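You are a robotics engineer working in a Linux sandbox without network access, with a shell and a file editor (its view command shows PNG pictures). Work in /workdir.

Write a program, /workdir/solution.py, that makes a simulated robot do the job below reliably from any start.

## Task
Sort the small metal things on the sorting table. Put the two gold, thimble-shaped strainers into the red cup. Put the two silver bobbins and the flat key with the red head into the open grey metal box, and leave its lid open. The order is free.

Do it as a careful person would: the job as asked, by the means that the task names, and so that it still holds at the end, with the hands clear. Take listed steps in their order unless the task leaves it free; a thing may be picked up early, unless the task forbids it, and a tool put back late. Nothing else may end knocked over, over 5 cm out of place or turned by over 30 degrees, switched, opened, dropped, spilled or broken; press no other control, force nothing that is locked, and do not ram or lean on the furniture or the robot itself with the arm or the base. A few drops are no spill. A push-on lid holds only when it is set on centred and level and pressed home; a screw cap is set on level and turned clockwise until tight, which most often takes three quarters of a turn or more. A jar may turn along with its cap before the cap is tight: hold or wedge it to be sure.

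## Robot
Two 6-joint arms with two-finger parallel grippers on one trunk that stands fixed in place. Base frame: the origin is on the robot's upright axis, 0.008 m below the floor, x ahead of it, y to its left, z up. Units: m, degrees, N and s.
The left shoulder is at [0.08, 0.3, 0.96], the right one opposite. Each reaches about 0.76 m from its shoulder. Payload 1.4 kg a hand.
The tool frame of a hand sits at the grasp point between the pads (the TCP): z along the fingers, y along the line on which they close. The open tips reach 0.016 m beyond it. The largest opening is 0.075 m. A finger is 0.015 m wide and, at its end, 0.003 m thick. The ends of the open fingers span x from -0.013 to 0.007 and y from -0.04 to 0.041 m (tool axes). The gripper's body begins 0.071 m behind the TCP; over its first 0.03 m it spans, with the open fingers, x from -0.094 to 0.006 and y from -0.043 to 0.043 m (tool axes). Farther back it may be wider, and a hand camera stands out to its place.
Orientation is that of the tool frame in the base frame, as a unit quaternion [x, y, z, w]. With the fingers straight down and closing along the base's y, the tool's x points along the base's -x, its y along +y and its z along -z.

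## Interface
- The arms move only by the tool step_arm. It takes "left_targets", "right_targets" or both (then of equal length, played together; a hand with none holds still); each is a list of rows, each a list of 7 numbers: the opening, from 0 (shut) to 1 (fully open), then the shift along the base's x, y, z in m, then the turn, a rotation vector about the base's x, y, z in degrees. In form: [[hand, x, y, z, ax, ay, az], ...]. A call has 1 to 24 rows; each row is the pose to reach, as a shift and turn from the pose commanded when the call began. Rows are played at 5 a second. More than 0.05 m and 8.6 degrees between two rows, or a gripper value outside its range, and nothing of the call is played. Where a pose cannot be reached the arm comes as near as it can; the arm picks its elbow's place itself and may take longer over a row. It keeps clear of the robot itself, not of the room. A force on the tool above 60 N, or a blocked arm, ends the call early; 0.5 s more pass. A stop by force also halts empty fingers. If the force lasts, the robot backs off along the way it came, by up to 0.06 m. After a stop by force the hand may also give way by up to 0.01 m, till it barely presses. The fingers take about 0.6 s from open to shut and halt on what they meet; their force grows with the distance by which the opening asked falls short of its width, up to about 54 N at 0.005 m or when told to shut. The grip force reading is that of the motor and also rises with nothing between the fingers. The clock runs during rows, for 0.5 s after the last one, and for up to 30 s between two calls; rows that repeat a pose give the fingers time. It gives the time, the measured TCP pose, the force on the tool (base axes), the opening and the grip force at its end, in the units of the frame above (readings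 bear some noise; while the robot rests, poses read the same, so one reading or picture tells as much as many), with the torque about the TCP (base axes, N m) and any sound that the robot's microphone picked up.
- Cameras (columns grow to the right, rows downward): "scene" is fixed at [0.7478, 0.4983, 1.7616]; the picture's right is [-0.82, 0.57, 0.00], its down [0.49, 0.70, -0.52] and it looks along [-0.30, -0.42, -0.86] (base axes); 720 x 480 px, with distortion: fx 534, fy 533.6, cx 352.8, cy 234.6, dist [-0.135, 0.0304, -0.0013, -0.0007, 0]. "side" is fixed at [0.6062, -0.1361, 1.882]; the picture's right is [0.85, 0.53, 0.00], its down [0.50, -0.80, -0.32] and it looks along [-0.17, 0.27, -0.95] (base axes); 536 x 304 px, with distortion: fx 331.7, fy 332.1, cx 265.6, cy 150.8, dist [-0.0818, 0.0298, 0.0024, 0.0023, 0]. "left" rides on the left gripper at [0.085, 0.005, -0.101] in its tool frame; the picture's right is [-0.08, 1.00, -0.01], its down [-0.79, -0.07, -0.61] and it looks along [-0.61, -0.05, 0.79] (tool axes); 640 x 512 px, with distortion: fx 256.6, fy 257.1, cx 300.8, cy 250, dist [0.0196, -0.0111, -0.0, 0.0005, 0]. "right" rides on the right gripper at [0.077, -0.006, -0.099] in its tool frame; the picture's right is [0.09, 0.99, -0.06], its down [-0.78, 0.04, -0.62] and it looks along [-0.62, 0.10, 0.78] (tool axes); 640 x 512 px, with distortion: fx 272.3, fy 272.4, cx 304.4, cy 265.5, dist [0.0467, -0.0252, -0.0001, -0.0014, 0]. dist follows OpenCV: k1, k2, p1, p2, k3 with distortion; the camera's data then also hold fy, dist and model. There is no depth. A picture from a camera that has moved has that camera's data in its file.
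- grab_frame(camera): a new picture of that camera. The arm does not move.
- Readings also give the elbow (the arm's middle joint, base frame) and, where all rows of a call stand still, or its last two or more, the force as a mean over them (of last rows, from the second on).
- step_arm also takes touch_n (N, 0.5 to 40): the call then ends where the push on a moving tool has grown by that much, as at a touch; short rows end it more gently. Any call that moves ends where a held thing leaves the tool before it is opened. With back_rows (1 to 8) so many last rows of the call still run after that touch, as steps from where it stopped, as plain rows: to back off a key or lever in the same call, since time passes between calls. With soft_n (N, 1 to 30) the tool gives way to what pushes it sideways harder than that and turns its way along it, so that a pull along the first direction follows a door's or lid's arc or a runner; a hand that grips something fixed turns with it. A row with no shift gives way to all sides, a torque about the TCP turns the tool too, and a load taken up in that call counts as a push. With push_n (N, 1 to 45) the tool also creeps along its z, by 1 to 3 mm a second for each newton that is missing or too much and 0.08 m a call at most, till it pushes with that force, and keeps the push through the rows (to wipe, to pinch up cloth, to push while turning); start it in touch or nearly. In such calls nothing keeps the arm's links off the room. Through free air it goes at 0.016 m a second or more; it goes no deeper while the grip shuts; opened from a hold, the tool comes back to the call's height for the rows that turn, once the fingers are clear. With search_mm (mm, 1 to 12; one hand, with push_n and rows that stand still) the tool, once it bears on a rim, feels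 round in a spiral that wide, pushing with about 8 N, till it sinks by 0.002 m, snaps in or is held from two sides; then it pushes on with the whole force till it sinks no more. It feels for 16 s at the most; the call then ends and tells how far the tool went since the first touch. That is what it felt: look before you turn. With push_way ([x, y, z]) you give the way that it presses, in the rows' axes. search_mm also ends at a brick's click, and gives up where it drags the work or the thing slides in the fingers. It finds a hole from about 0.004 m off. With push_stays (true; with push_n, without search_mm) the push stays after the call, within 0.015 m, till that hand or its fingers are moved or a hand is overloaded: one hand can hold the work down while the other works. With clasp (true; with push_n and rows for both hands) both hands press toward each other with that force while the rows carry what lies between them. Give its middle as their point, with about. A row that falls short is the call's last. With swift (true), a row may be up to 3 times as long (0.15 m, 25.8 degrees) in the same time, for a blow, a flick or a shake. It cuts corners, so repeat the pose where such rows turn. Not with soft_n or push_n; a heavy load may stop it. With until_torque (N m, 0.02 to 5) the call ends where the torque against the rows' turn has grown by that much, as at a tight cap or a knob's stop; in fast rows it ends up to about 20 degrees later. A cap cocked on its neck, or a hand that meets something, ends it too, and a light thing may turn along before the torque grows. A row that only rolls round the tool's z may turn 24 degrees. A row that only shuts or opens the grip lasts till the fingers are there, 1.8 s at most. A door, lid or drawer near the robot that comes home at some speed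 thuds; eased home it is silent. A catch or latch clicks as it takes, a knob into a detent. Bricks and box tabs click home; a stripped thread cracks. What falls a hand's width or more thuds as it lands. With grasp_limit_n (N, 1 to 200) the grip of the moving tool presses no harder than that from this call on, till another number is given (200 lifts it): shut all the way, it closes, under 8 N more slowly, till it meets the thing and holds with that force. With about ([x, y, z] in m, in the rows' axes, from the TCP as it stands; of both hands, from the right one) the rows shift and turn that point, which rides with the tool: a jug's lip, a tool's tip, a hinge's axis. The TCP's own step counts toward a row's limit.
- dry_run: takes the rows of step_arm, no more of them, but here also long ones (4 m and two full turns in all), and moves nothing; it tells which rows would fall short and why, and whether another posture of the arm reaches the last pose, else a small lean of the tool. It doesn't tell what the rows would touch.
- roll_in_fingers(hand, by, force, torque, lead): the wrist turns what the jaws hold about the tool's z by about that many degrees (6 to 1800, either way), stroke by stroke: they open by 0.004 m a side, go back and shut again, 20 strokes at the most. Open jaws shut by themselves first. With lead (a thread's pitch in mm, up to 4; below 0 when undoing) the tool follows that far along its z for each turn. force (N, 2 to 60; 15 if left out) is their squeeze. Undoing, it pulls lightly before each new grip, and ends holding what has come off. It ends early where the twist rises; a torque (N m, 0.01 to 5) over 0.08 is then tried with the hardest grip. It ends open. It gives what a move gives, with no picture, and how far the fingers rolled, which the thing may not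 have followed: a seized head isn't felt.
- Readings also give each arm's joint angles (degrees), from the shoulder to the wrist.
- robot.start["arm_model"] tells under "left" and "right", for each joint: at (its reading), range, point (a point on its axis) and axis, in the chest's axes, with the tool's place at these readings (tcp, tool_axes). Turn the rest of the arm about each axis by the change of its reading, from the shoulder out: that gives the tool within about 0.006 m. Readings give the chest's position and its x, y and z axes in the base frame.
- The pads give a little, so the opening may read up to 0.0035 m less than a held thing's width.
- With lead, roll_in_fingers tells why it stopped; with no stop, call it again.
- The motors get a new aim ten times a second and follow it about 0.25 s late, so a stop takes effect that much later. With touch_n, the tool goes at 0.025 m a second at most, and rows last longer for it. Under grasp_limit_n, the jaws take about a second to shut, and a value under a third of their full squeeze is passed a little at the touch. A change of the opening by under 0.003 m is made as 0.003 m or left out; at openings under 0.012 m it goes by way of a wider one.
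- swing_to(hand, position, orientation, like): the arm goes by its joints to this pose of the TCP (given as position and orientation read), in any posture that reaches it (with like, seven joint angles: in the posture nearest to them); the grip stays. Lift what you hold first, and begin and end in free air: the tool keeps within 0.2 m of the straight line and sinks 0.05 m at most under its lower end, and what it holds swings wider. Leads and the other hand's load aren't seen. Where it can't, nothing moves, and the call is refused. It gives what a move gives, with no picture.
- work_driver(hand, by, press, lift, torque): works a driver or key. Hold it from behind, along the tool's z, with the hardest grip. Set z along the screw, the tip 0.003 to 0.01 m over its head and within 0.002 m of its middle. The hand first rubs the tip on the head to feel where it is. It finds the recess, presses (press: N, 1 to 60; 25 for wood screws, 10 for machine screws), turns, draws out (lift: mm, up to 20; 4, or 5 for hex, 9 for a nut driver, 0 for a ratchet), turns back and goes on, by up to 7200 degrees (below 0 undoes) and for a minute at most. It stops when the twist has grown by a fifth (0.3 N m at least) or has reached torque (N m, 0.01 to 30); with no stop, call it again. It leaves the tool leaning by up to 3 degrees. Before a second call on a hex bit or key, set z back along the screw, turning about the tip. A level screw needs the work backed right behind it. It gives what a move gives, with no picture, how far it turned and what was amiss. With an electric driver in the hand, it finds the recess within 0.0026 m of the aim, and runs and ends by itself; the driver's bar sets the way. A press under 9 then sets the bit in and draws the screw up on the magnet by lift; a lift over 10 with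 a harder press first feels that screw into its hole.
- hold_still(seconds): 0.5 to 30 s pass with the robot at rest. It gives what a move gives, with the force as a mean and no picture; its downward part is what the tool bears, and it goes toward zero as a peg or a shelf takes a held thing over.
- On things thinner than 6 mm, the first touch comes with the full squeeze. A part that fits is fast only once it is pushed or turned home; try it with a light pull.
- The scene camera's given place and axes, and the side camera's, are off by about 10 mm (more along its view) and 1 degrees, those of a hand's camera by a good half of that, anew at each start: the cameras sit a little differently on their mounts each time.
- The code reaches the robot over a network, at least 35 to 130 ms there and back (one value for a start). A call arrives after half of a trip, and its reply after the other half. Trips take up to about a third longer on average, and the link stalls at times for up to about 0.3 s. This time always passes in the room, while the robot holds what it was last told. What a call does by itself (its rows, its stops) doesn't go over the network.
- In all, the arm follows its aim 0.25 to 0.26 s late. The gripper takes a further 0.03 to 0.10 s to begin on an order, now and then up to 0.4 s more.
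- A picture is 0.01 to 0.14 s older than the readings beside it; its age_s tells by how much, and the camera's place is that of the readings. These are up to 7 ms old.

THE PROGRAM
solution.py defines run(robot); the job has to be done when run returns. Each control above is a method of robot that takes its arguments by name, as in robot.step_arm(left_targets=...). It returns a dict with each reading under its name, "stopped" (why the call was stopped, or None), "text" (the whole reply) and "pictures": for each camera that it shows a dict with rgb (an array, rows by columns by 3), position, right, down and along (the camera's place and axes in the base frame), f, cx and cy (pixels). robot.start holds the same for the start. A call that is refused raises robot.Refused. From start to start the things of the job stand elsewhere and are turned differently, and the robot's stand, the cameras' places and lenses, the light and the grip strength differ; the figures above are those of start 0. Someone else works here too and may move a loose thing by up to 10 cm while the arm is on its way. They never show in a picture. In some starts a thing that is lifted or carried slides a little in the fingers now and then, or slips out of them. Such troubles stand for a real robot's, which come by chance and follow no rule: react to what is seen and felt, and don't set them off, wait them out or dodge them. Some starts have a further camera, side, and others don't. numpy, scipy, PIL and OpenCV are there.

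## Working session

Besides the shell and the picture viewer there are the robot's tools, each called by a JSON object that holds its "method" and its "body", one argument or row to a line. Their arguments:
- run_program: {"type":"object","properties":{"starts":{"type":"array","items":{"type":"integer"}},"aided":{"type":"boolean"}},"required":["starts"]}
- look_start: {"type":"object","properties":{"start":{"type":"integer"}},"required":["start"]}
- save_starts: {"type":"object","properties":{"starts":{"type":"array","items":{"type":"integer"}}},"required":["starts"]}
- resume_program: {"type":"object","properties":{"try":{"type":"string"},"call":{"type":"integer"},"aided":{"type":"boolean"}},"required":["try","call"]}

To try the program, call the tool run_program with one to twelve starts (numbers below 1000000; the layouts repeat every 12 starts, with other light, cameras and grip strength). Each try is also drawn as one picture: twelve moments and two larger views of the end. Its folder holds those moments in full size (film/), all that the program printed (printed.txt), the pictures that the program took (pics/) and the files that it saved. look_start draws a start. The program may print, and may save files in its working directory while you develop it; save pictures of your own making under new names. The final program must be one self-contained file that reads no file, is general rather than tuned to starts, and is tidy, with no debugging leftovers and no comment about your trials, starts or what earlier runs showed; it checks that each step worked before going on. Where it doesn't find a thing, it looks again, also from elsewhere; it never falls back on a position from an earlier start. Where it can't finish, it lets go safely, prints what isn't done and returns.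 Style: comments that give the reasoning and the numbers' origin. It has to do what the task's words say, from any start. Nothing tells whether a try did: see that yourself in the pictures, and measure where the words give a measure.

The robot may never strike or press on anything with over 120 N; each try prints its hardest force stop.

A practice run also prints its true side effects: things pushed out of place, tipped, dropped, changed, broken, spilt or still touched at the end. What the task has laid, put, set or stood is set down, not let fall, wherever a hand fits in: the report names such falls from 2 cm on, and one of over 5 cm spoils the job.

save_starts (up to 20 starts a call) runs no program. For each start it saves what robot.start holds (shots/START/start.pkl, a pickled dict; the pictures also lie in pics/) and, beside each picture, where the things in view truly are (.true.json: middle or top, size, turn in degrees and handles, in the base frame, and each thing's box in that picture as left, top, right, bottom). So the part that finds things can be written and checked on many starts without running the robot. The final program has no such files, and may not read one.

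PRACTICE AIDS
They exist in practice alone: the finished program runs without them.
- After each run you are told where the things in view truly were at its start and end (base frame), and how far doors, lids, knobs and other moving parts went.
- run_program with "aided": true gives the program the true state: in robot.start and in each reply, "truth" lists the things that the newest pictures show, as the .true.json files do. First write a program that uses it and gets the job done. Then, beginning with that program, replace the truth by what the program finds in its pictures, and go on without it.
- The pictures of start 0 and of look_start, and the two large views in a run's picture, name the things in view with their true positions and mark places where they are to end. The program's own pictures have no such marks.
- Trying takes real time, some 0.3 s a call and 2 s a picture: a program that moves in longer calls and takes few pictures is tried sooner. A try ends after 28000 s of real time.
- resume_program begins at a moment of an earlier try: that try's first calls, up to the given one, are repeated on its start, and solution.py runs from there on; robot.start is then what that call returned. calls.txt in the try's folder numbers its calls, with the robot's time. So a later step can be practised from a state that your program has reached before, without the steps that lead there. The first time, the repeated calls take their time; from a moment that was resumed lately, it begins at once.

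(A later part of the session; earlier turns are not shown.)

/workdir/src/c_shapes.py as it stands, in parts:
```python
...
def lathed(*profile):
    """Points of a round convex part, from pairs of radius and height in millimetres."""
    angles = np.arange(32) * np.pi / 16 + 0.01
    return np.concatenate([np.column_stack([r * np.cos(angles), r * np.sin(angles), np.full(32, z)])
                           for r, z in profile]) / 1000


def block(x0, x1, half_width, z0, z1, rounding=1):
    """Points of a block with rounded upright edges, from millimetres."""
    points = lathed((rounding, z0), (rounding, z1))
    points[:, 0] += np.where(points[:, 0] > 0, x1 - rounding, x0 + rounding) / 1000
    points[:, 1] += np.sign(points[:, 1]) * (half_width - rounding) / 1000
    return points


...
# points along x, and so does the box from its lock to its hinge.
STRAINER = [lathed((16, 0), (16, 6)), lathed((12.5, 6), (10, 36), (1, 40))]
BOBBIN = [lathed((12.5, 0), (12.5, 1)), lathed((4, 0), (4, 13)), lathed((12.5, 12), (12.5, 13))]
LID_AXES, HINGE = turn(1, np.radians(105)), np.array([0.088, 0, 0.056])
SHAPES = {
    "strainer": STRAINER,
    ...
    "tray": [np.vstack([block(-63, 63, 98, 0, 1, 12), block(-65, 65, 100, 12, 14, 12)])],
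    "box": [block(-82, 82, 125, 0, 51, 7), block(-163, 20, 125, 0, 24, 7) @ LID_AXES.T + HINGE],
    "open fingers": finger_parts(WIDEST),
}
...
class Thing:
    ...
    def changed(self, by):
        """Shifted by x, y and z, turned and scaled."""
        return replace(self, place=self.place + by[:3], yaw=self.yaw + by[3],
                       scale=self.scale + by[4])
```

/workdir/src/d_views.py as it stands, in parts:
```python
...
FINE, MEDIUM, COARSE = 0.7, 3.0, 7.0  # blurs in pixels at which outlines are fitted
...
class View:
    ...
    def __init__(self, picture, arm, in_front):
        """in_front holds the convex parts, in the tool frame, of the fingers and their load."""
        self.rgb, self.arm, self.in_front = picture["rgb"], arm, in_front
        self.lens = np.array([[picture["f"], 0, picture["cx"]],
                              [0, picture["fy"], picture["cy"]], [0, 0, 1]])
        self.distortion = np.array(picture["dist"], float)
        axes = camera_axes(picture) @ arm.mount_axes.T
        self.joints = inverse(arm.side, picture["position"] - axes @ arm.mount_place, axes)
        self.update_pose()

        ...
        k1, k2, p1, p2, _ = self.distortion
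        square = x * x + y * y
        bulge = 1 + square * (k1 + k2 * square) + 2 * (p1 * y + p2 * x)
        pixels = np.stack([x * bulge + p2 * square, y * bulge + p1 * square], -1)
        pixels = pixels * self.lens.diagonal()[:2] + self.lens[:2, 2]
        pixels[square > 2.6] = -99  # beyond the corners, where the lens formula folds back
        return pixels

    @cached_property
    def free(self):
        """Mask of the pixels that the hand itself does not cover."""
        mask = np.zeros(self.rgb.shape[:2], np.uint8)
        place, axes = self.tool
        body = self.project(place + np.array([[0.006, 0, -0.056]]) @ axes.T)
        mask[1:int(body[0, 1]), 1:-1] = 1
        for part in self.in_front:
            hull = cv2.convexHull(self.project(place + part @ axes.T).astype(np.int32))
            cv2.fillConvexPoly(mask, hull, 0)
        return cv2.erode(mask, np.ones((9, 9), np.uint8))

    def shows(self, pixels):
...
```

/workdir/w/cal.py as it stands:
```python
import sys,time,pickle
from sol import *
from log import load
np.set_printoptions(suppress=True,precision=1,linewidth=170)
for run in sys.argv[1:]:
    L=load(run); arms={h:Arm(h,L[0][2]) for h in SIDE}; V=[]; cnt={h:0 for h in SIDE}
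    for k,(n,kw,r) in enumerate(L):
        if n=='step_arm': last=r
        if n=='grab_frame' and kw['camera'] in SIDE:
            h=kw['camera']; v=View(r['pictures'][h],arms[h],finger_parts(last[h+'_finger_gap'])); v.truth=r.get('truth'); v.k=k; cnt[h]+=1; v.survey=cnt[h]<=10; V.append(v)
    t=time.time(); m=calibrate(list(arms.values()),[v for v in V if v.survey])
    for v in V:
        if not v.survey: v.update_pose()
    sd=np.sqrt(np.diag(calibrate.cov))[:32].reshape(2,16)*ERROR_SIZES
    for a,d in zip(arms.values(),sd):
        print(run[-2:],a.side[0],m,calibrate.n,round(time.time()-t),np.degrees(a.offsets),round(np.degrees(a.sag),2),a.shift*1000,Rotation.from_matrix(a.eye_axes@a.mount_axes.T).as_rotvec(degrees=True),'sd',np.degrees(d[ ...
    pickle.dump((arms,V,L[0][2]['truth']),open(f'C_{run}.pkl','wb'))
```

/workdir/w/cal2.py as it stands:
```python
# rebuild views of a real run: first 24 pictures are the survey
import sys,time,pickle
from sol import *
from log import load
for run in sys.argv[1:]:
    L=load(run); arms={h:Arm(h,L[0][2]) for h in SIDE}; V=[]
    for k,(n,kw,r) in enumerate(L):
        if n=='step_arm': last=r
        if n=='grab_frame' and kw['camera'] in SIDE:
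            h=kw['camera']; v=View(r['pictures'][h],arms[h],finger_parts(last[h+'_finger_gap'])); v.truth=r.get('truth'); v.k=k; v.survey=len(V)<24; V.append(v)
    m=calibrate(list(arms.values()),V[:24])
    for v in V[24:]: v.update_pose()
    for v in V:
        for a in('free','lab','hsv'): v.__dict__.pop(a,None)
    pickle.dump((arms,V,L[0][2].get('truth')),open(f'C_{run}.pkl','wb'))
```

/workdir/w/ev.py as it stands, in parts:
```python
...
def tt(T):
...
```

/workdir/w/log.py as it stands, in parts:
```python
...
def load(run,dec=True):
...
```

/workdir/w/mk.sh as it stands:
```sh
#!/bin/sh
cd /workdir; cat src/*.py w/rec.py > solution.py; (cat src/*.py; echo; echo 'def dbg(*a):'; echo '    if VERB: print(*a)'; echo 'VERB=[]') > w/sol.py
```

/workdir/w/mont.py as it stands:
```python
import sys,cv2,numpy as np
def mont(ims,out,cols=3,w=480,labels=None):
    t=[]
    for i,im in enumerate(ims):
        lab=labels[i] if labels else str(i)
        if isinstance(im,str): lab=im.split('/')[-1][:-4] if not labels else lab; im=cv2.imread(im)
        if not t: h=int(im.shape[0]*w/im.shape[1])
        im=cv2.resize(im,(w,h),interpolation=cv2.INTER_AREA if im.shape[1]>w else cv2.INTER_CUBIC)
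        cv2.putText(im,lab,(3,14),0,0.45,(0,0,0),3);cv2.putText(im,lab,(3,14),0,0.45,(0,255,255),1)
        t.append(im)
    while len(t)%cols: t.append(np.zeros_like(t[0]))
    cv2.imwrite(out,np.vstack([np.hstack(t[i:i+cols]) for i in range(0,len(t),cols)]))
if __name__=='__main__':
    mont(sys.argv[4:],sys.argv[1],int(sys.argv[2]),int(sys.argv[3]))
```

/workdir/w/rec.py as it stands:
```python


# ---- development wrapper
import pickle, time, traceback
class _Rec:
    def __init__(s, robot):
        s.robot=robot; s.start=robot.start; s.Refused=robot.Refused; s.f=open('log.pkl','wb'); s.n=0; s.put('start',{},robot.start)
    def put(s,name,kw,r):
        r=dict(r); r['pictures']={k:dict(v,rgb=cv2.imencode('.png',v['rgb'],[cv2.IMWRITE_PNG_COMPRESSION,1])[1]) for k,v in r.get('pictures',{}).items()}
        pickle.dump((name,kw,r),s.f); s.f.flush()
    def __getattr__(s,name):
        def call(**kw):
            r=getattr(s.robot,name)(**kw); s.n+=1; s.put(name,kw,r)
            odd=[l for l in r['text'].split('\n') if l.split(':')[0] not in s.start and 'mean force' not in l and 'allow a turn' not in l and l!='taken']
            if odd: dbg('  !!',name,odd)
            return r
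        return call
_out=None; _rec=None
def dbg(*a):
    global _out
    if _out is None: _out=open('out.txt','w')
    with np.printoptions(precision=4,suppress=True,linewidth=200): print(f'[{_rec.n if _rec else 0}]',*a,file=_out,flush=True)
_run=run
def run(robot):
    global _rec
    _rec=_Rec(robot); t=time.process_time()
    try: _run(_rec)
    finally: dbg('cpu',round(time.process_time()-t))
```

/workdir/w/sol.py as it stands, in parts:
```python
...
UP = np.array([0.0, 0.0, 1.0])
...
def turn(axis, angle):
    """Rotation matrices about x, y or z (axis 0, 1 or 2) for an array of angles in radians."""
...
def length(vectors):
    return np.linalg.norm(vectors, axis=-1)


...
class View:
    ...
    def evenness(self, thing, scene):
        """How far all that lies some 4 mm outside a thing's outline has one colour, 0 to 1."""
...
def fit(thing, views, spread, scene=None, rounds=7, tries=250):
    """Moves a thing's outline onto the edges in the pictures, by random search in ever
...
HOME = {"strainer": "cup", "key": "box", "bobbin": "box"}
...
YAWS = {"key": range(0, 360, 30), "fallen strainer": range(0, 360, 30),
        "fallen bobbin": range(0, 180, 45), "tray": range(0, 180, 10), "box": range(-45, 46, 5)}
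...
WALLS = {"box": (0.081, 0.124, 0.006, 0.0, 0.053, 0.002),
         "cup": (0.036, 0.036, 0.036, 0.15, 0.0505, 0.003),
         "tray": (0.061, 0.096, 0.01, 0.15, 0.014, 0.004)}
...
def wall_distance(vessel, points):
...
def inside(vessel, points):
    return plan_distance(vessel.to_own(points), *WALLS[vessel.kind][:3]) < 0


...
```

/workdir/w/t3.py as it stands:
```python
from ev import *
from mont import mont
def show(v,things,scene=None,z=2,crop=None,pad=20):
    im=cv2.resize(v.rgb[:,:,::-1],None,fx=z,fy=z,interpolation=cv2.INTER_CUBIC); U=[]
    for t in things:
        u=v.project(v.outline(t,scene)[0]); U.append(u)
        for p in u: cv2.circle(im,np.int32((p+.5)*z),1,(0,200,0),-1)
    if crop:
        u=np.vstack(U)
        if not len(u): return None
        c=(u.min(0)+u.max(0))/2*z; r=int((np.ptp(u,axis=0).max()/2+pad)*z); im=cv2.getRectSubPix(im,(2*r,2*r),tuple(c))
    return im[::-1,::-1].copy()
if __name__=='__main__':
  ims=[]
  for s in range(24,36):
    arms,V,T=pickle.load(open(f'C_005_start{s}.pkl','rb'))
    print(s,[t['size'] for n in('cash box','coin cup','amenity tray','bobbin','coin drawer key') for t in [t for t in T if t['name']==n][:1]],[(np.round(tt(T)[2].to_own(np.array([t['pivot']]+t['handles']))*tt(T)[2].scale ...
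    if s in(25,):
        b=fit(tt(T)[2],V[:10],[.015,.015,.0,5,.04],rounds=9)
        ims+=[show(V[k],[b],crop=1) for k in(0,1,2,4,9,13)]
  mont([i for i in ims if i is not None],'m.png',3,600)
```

```bash
cd /workdir && python - <<'EOF'
import re
p='src/d_views.py'; s=open(p).read()
s=s.replace('''    @cached_property
    def lab(self):
        lab = cv2.cvtColor(self.rgb.astype(np.float32) / 255, cv2.COLOR_RGB2Lab)
        return {blur: cv2.GaussianBlur(lab, (0, 0), blur) for blur in (FINE, MEDIUM, COARSE)}
''','''    def lab(self, blur):
        if blur not in self.blurred:
            lab = cv2.cvtColor(self.rgb.astype(np.float32) / 255, cv2.COLOR_RGB2Lab)
            self.blurred[blur] = cv2.GaussianBlur(lab, (0, 0), blur)
        return self.blurred[blur]
''')
s=s.replace('''        self.rgb, self.arm, self.in_front = picture["rgb"], arm, in_front
''','''        self.rgb, self.arm, self.in_front, self.blurred = picture["rgb"], arm, in_front, {}
''')
s=re.sub(r'\.lab\[(\w+)\]',r'.lab(\1)',s); open(p,'w').write(s)
p='src/f_scene.py'; s=open(p).read(); s=re.sub(r'\.lab\[(\w+)\]',r'.lab(\1)',s); open(p,'w').write(s)
EOF
cd w; sh mk.sh; export OMP_NUM_THREADS=1 OPENBLAS_NUM_THREADS=1; time (python cal.py 005_start{24..29} >o1 & python cal.py 005_start{30..35} >o2; wait); python cal2.py 006_start25
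(python shp2.py box 24 25 26 27 28 29 30 31 > o1 2>&1 &  python shp2.py strainer 24 25 26 27 28 29 30 31 > o2 2>&1; python shp2.py bobbin 24 25 26 27 28 29 30 >> o2 2>&1; wait); cat o1 o2
```

```text
[ 82.  82. 125.  51.   4.   0.   7. 163.  20. 125.   0.  24.   3.] 0.267 [29 26 25 23 27 28 26 26]
[ 82.  82. 125.  53.   4.   0.   7. 163.  16. 125.   2.  24.   3.] 0.274 [26 30 26 23 27 28 26 29]
[ 82.  82. 123.  53.   4.   0.   3. 163.  12. 125.   2.  26.   5.] 0.284 [28 32 27 25 27 28 28 28]
[ 82.  83. 123.  53.   4.   0.   3. 163.  11. 125.   2.  28.   5.] 0.285 [28 32 27 25 28 28 28 28]
[ 82.  83. 123.  53.   4.   0.   4. 163.  11. 125.   2.  28.   5.] 0.287 [28 32 27 25 28 29 29 29]
[ 82.   83.5 123.5  53.    4.    0.    5.  162.5  10.5 125.    2.   27.5   5. ]
[16.   6.  12.5 10.  35.  40.   1.5] 0.358 [49 33 50 28 47 32 33 26 32 33 42 29 30 32 45 25]
[16.   7.  13.  10.5 35.  39.5  2. ] 0.376 [49 33 50 30 52 35 36 27 34 34 43 31 34 33 47 26]
[16.   8.  12.5 10.5 35.5 39.5  1.5] 0.384 [48 33 49 31 53 36 37 29 35 35 43 32 35 35 48 27]
[16.   8.5 12.5 10.5 35.5 39.5  1.2] 0.385 [48 33 48 32 53 36 37 29 35 34 43 33 36 35 48 27]
[16.   8.5 12.5 10.5 35.5 39.5  1.2] 0.385 [48 33 48 32 53 36 37 29 35 34 43 33 36 35 48 27]
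[15.9  8.8 12.6 10.5 35.5 39.5  1.2]
[12.5 13.   1.   4. ] 0.335 [41 38 34 27 35 35 42 38 25 33 25 26 30 31]
[12.5 13.5  1.5  5. ] 0.34 [41 37 35 29 36 36 42 38 25 34 26 27 32 32]
[12.5 14.   1.5  6. ] 0.341 [40 35 35 31 36 37 42 38 24 34 26 27 33 32]
[12.2 14.2  2.   6. ] 0.348 [40 36 36 32 37 37 43 38 24 34 28 28 34 33]
[12.2 14.2  2.   6. ] 0.348 [40 36 36 32 37 37 43 38 24 34 28 28 34 33]
[12.2 14.2  2.   6. ]
real	0m36.148s
user	1m6.556s
sys	0m2.378s
```

```bash
cd /workdir/w && cat > t7.py <<'EOF'
from t3 import *
arms,V,T=pickle.load(open('C_006_start25.pkl','rb')); print([t for t in T if 'cash' in t['name']]); T=[replace(t,place=t.place-.0045*UP) for t in tt(T)]
K={v.k:v for v in V}
b=[t for t in T if t.shape=='box']
S=sorted(V[:24],key=lambda v:length(v.place-b[0].place))[:9]
mont([show(v,b,None,2,1,10) for v in S[:8]+[K[186]]],'m.png',3,660)
EOF
python t7.py
```

```text
[{'name': 'cash box', 'centre': [0.576, 0.232, 0.88], 'size': [0.233, 0.157, 0.049], 'yaw': -95.0, 'tilt': 0, 'foot_top_z': [0.856, 0.905]}, {'name': 'cash box lid', 'centre': [0.697, 0.221, 0.981], 'handles': [[0.703, 0.221, 1.061]], 'moves': 'turns', 'axis': [0.09, 1.0, 0.0], 'pivot': [0.656, 0.225, 0.907], 'now': 105.0, 'shut_open': [0.0, 105.0]}]Traceback (most recent call last):
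  File "/workdir/w/t7.py", line 6, in <module>
    mont([show(v,b,None,2,1,10) for v in S[:8]+[K[186]]],'m.png',3,660)
    ~~~~^^^^^^^^^^^^^^^^^^^^^^^^^^^^^^^^^^^^^^^^^^^^^^^^^^^^^^^^^^^^^^^
  File "/workdir/w/mont.py", line 7, in mont
    if not t: h=int(im.shape[0]*w/im.shape[1])
                    ^^^^^^^^
AttributeError: 'NoneType' object has no attribute 'shape'
```

View /workdir/w/m.png

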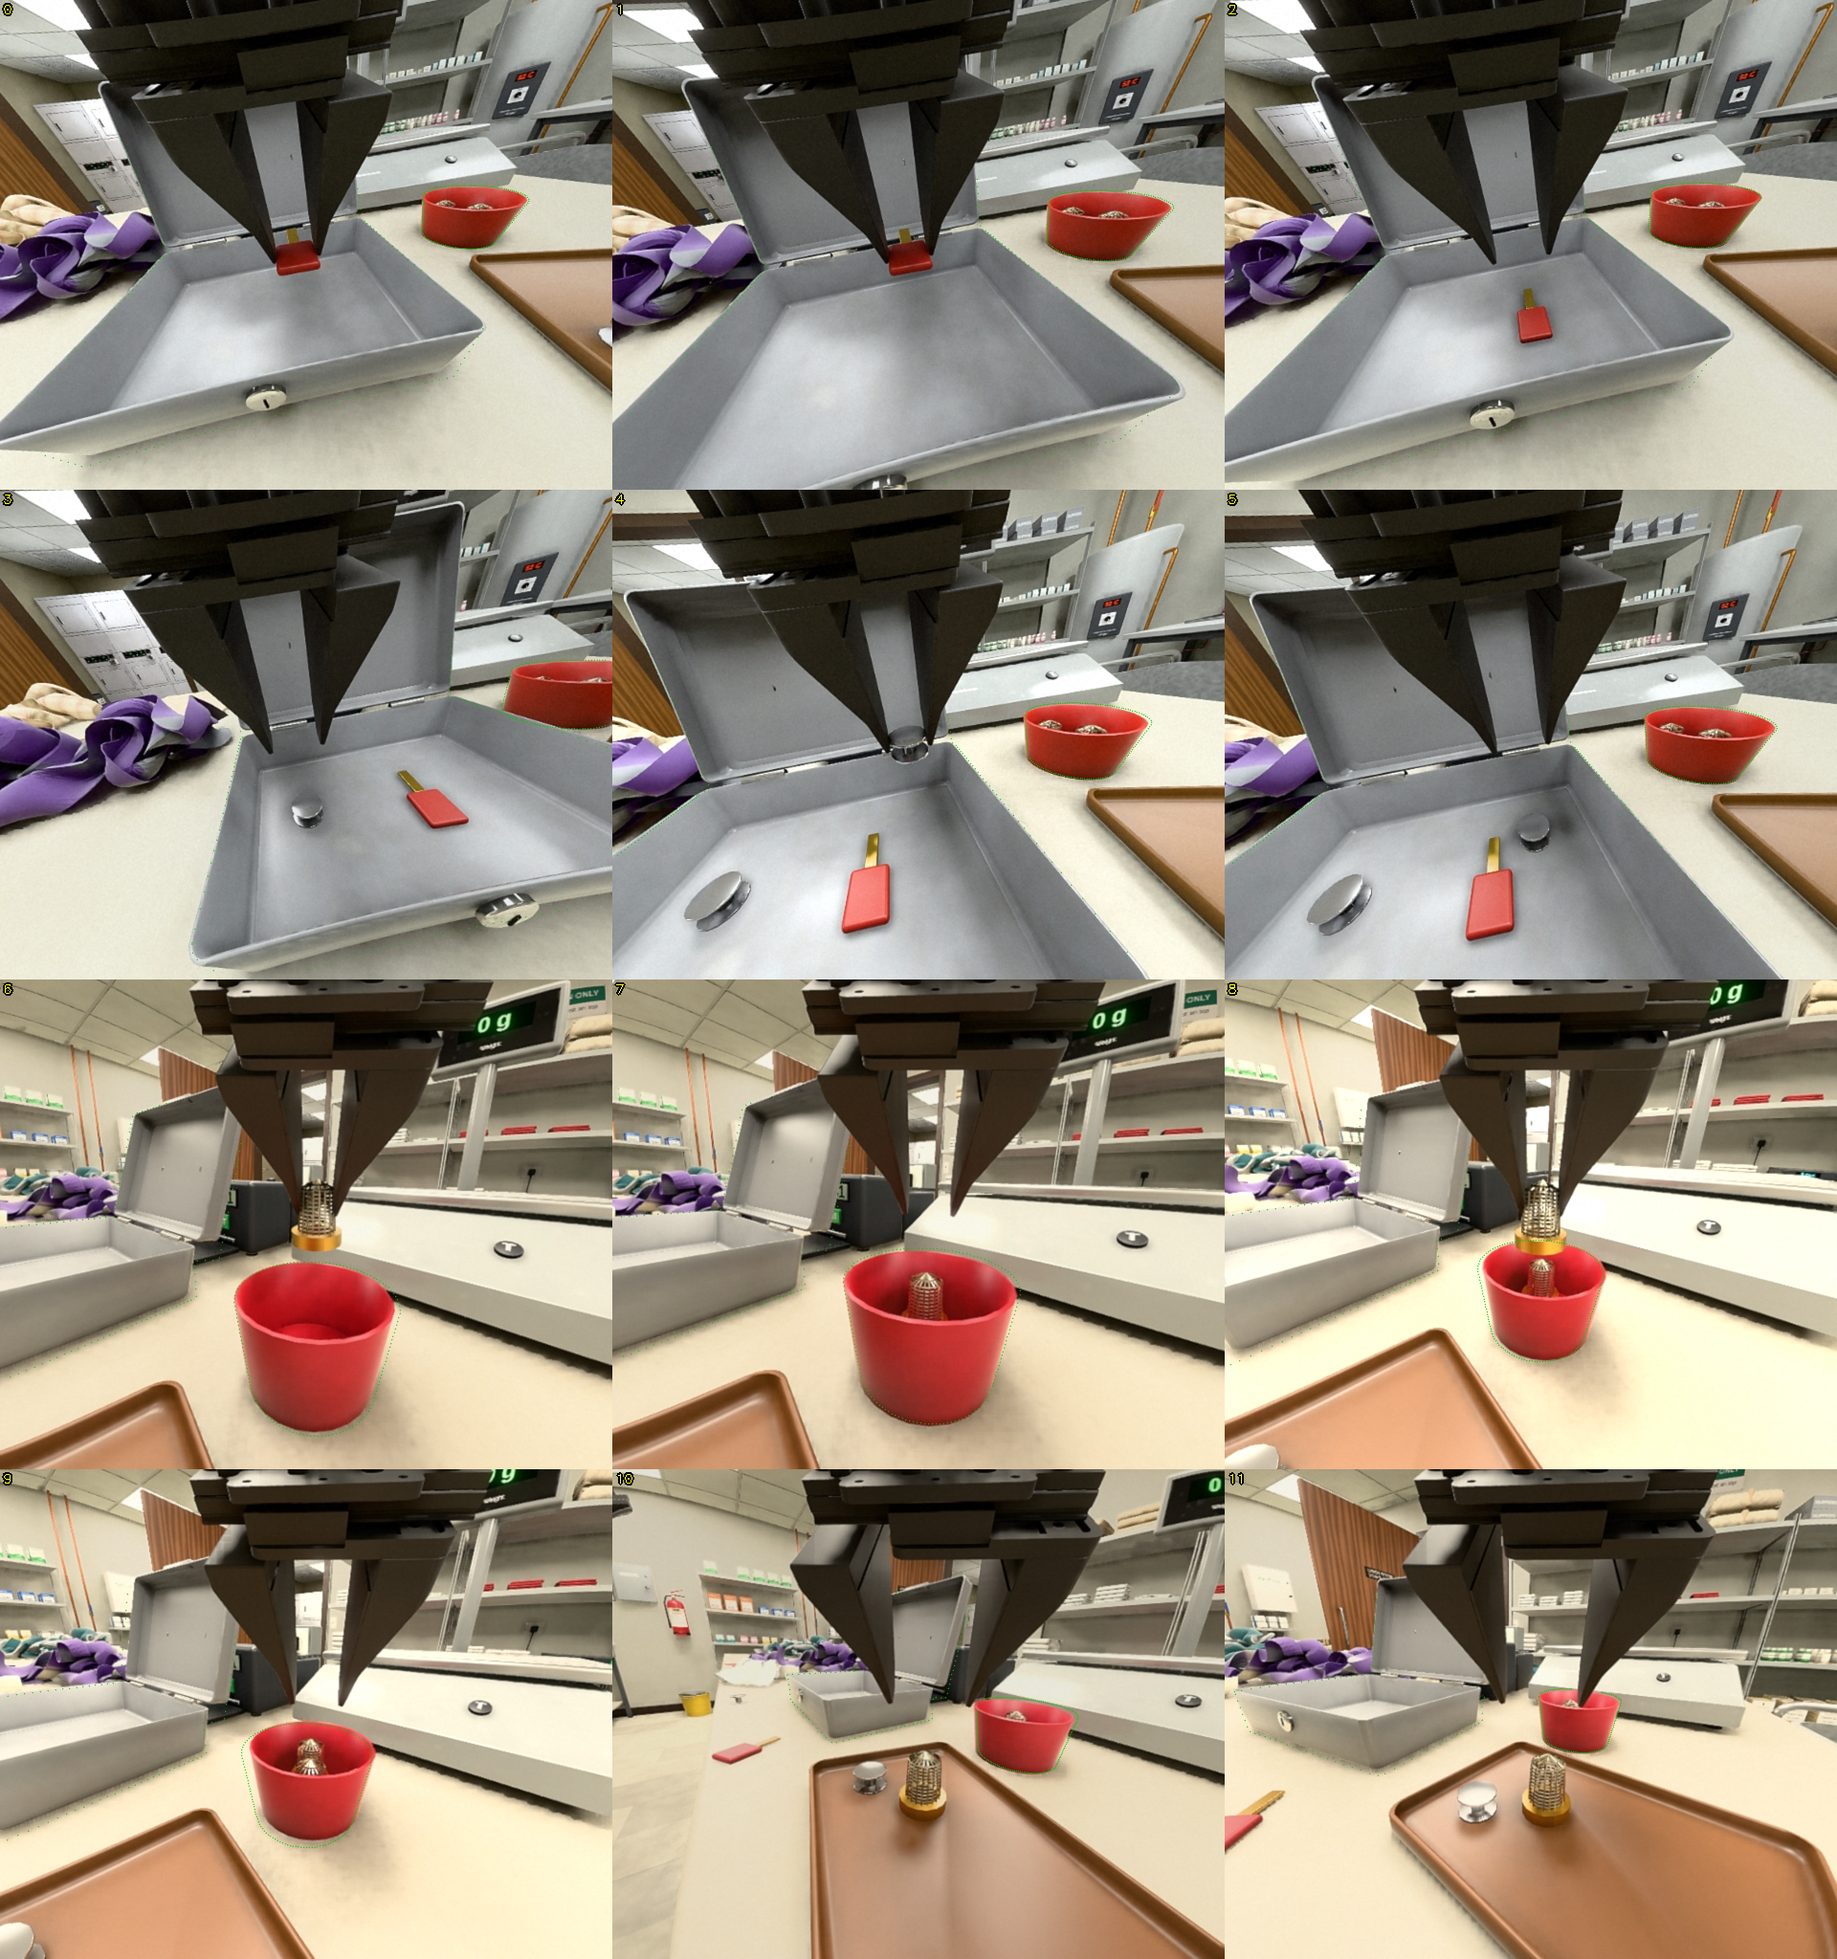

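```bash
cd /workdir && python - <<'EOF'
p='src/c_shapes.py'; s=open(p).read()
s=s.replace('''STRAINER = [lathed((16, 0), (16, 6)), lathed((12.5, 6), (10, 36), (1, 40))]
BOBBIN = [lathed((12.5, 0), (12.5, 1)), lathed((4, 0), (4, 13)), lathed((12.5, 12), (12.5, 13))]
LID_AXES, HINGE = turn(1, np.radians(105)), np.array([0.088, 0, 0.056])
''','''STRAINER = [lathed((16, 0), (16, 7.5)), lathed((12.5, 7.5), (10.5, 35.5), (1, 40))]
BOBBIN = [lathed((12.3, 0), (12.3, 1.5)), lathed((5, 0), (5, 14)), lathed((12.3, 12.5), (12.3, 14))]
LID = np.vstack([block(-163, 11, 125, 2, 3, 5), block(-158, 11, 120, 26, 27, 5)])
LID_AXES, HINGE = turn(1, np.radians(105)), np.array([0.088, 0, 0.056])
''')
s=s.replace('''    "box": [block(-82, 82, 125, 0, 51, 7), block(-163, 20, 125, 0, 24, 7) @ LID_AXES.T + HINGE],
''','''    "box": [np.vstack([block(-78, 78, 119, 0, 1, 5), block(-83, 83, 124, 52, 53, 5)]),
            LID @ LID_AXES.T + HINGE],
''')
open(p,'w').write(s)
EOF
cd w; sh mk.sh; cat > t8.py <<'EOF'
from t3 import *
rng=np.random.default_rng(1); R={}
for run in sys.argv[1:]:
    arms,V,T=pickle.load(open(f'C_{run}.pkl','rb')); sc=pickle.load(open(f'S_005{run[3:]}.pkl','rb')); dz=sc.table-tt(T)[0].place[2]
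    for v in V:
        if v.survey: continue
        TT=[replace(t,place=t.place+dz*UP) for t in tt(v.truth)]
        for t in TT:
            if t.kind in WALLS: sc.vessels[t.kind]=t
        for t in TT:
            if t.kind=='tray' or length((t.place-v.tool[0])[:2])>(.09 if t.kind=='box' else .06) or t.place[2]>sc.table+.012: continue
            w=t.kind+''.join(' in '+k for k,u in sc.vessels.items() if t.kind in HOME and inside(u,t.place))
            def tr(t):
                for sh in(1,.2): t=fit(t,[v],sh*np.array([.005,.005,0,4*(t.shape in YAWS),0]),sc,4,300)
                return t
            f=tr(t.changed(np.r_[rng.normal(size=2)*.002,0,0,0])); B=[]
            for k in range(6):
                a=rng.uniform(0,7); d=rng.uniform(.025,.1); g=t.changed(np.r_[d*np.cos(a),d*np.sin(a),0,0,0])
                if t.kind in HOME and (min(length(g.place-u.place) for u in TT if u.kind in HOME)<.025 or min(wall_distance(u,g.place) for u in sc.vessels.values())<.015): continue
                B.append(tr(g).match)
            R.setdefault(w,[]).append((f.match,length(f.place-t.place)*1000,v.evenness(f,sc),B))
for w,r in sorted(R.items()):
    print(w,'true',sorted(int(x[0]*100) for x in r),'err',np.percentile([x[1] for x in r],[50,100]),'false',np.int32(100*np.percentile(sum([x[3] for x in r],[0]),[50,90,97,100])))
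EOF
export OMP_NUM_THREADS=1 OPENBLAS_NUM_THREADS=1; python t8.py 006_start25 005_start{24..28} >o1 & python t8.py 005_start{29..35} > o2; wait; cat o1 o2
```

```text
bobbin true [30, 30, 31, 31, 32, 33, 33, 33, 35, 36, 36, 36, 37, 38, 38, 39] err [2.7 4.7] false [ 5 11 13 14]
bobbin in box true [22, 25] err [1.3 1.5] false [2 8 9 9]
bobbin in tray true [10, 10, 16, 30, 30, 32, 32, 32, 33, 33, 33, 34, 34, 35, 36, 36, 36, 37, 37, 38, 40, 40] err [ 3.1 11.9] false [ 6 10 14 20]
box true [25, 28, 30, 31, 34, 34, 43, 45] err [1.1 2.5] false [ 8 19 20 25]
cup true [36, 38, 46, 48, 50, 50, 51, 51, 52, 53, 54, 55] err [3.9 7.1] false [10 14 18 21]
key true [37, 39, 40, 41, 41, 41, 42, 43, 43, 44, 45, 45, 45, 48] err [3.  6.2] false [ 8 16 19 20]
key in box true [45, 45, 46] err [2.4 3.8] false [ 9 17 17 18]
strainer true [39, 43, 44, 46, 48, 49, 49, 49, 50, 51, 51, 51] err [1.9 6.9] false [ 5 12 15 22]
strainer in cup true [24, 30, 30, 31, 32] err [6.1 9.6] false [ 8 13 13 14]
strainer in tray true [29, 34, 35, 35, 36, 36, 37, 37, 37, 37, 37, 37, 39, 40, 40, 40, 41, 41] err [2.7 5.6] false [10 15 18 20]
bobbin true [24, 26, 28, 30, 31, 31, 32, 32, 33, 34, 37, 38, 38, 39] err [2.3 5. ] false [ 6 11 12 14]
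bobbin in tray true [24, 25, 31, 32, 32, 32, 33, 33, 34, 34, 34, 34, 34, 35, 35, 36, 36, 37, 38, 39] err [1.9 6.7] false [ 7 13 17 20]
cup true [38, 43, 44, 46, 47, 51, 51, 51, 52, 52, 52, 57] err [ 3.3 11.2] false [ 8 16 18 26]
key true [35, 37, 37, 37, 40, 40, 41, 41, 41, 41, 43, 44, 45, 45, 46, 47] err [2.1 4.5] false [ 9 14 18 22]
strainer true [43, 43, 46, 47, 48, 48, 49, 50, 51, 52, 52, 53, 53, 54] err [2.4 3.6] false [ 6 13 17 23]
strainer in tray true [28, 30, 33, 34, 34, 34, 35, 36, 36, 38, 41, 42, 42, 44] err [1.6 3.7] false [10 14 16 16]
```

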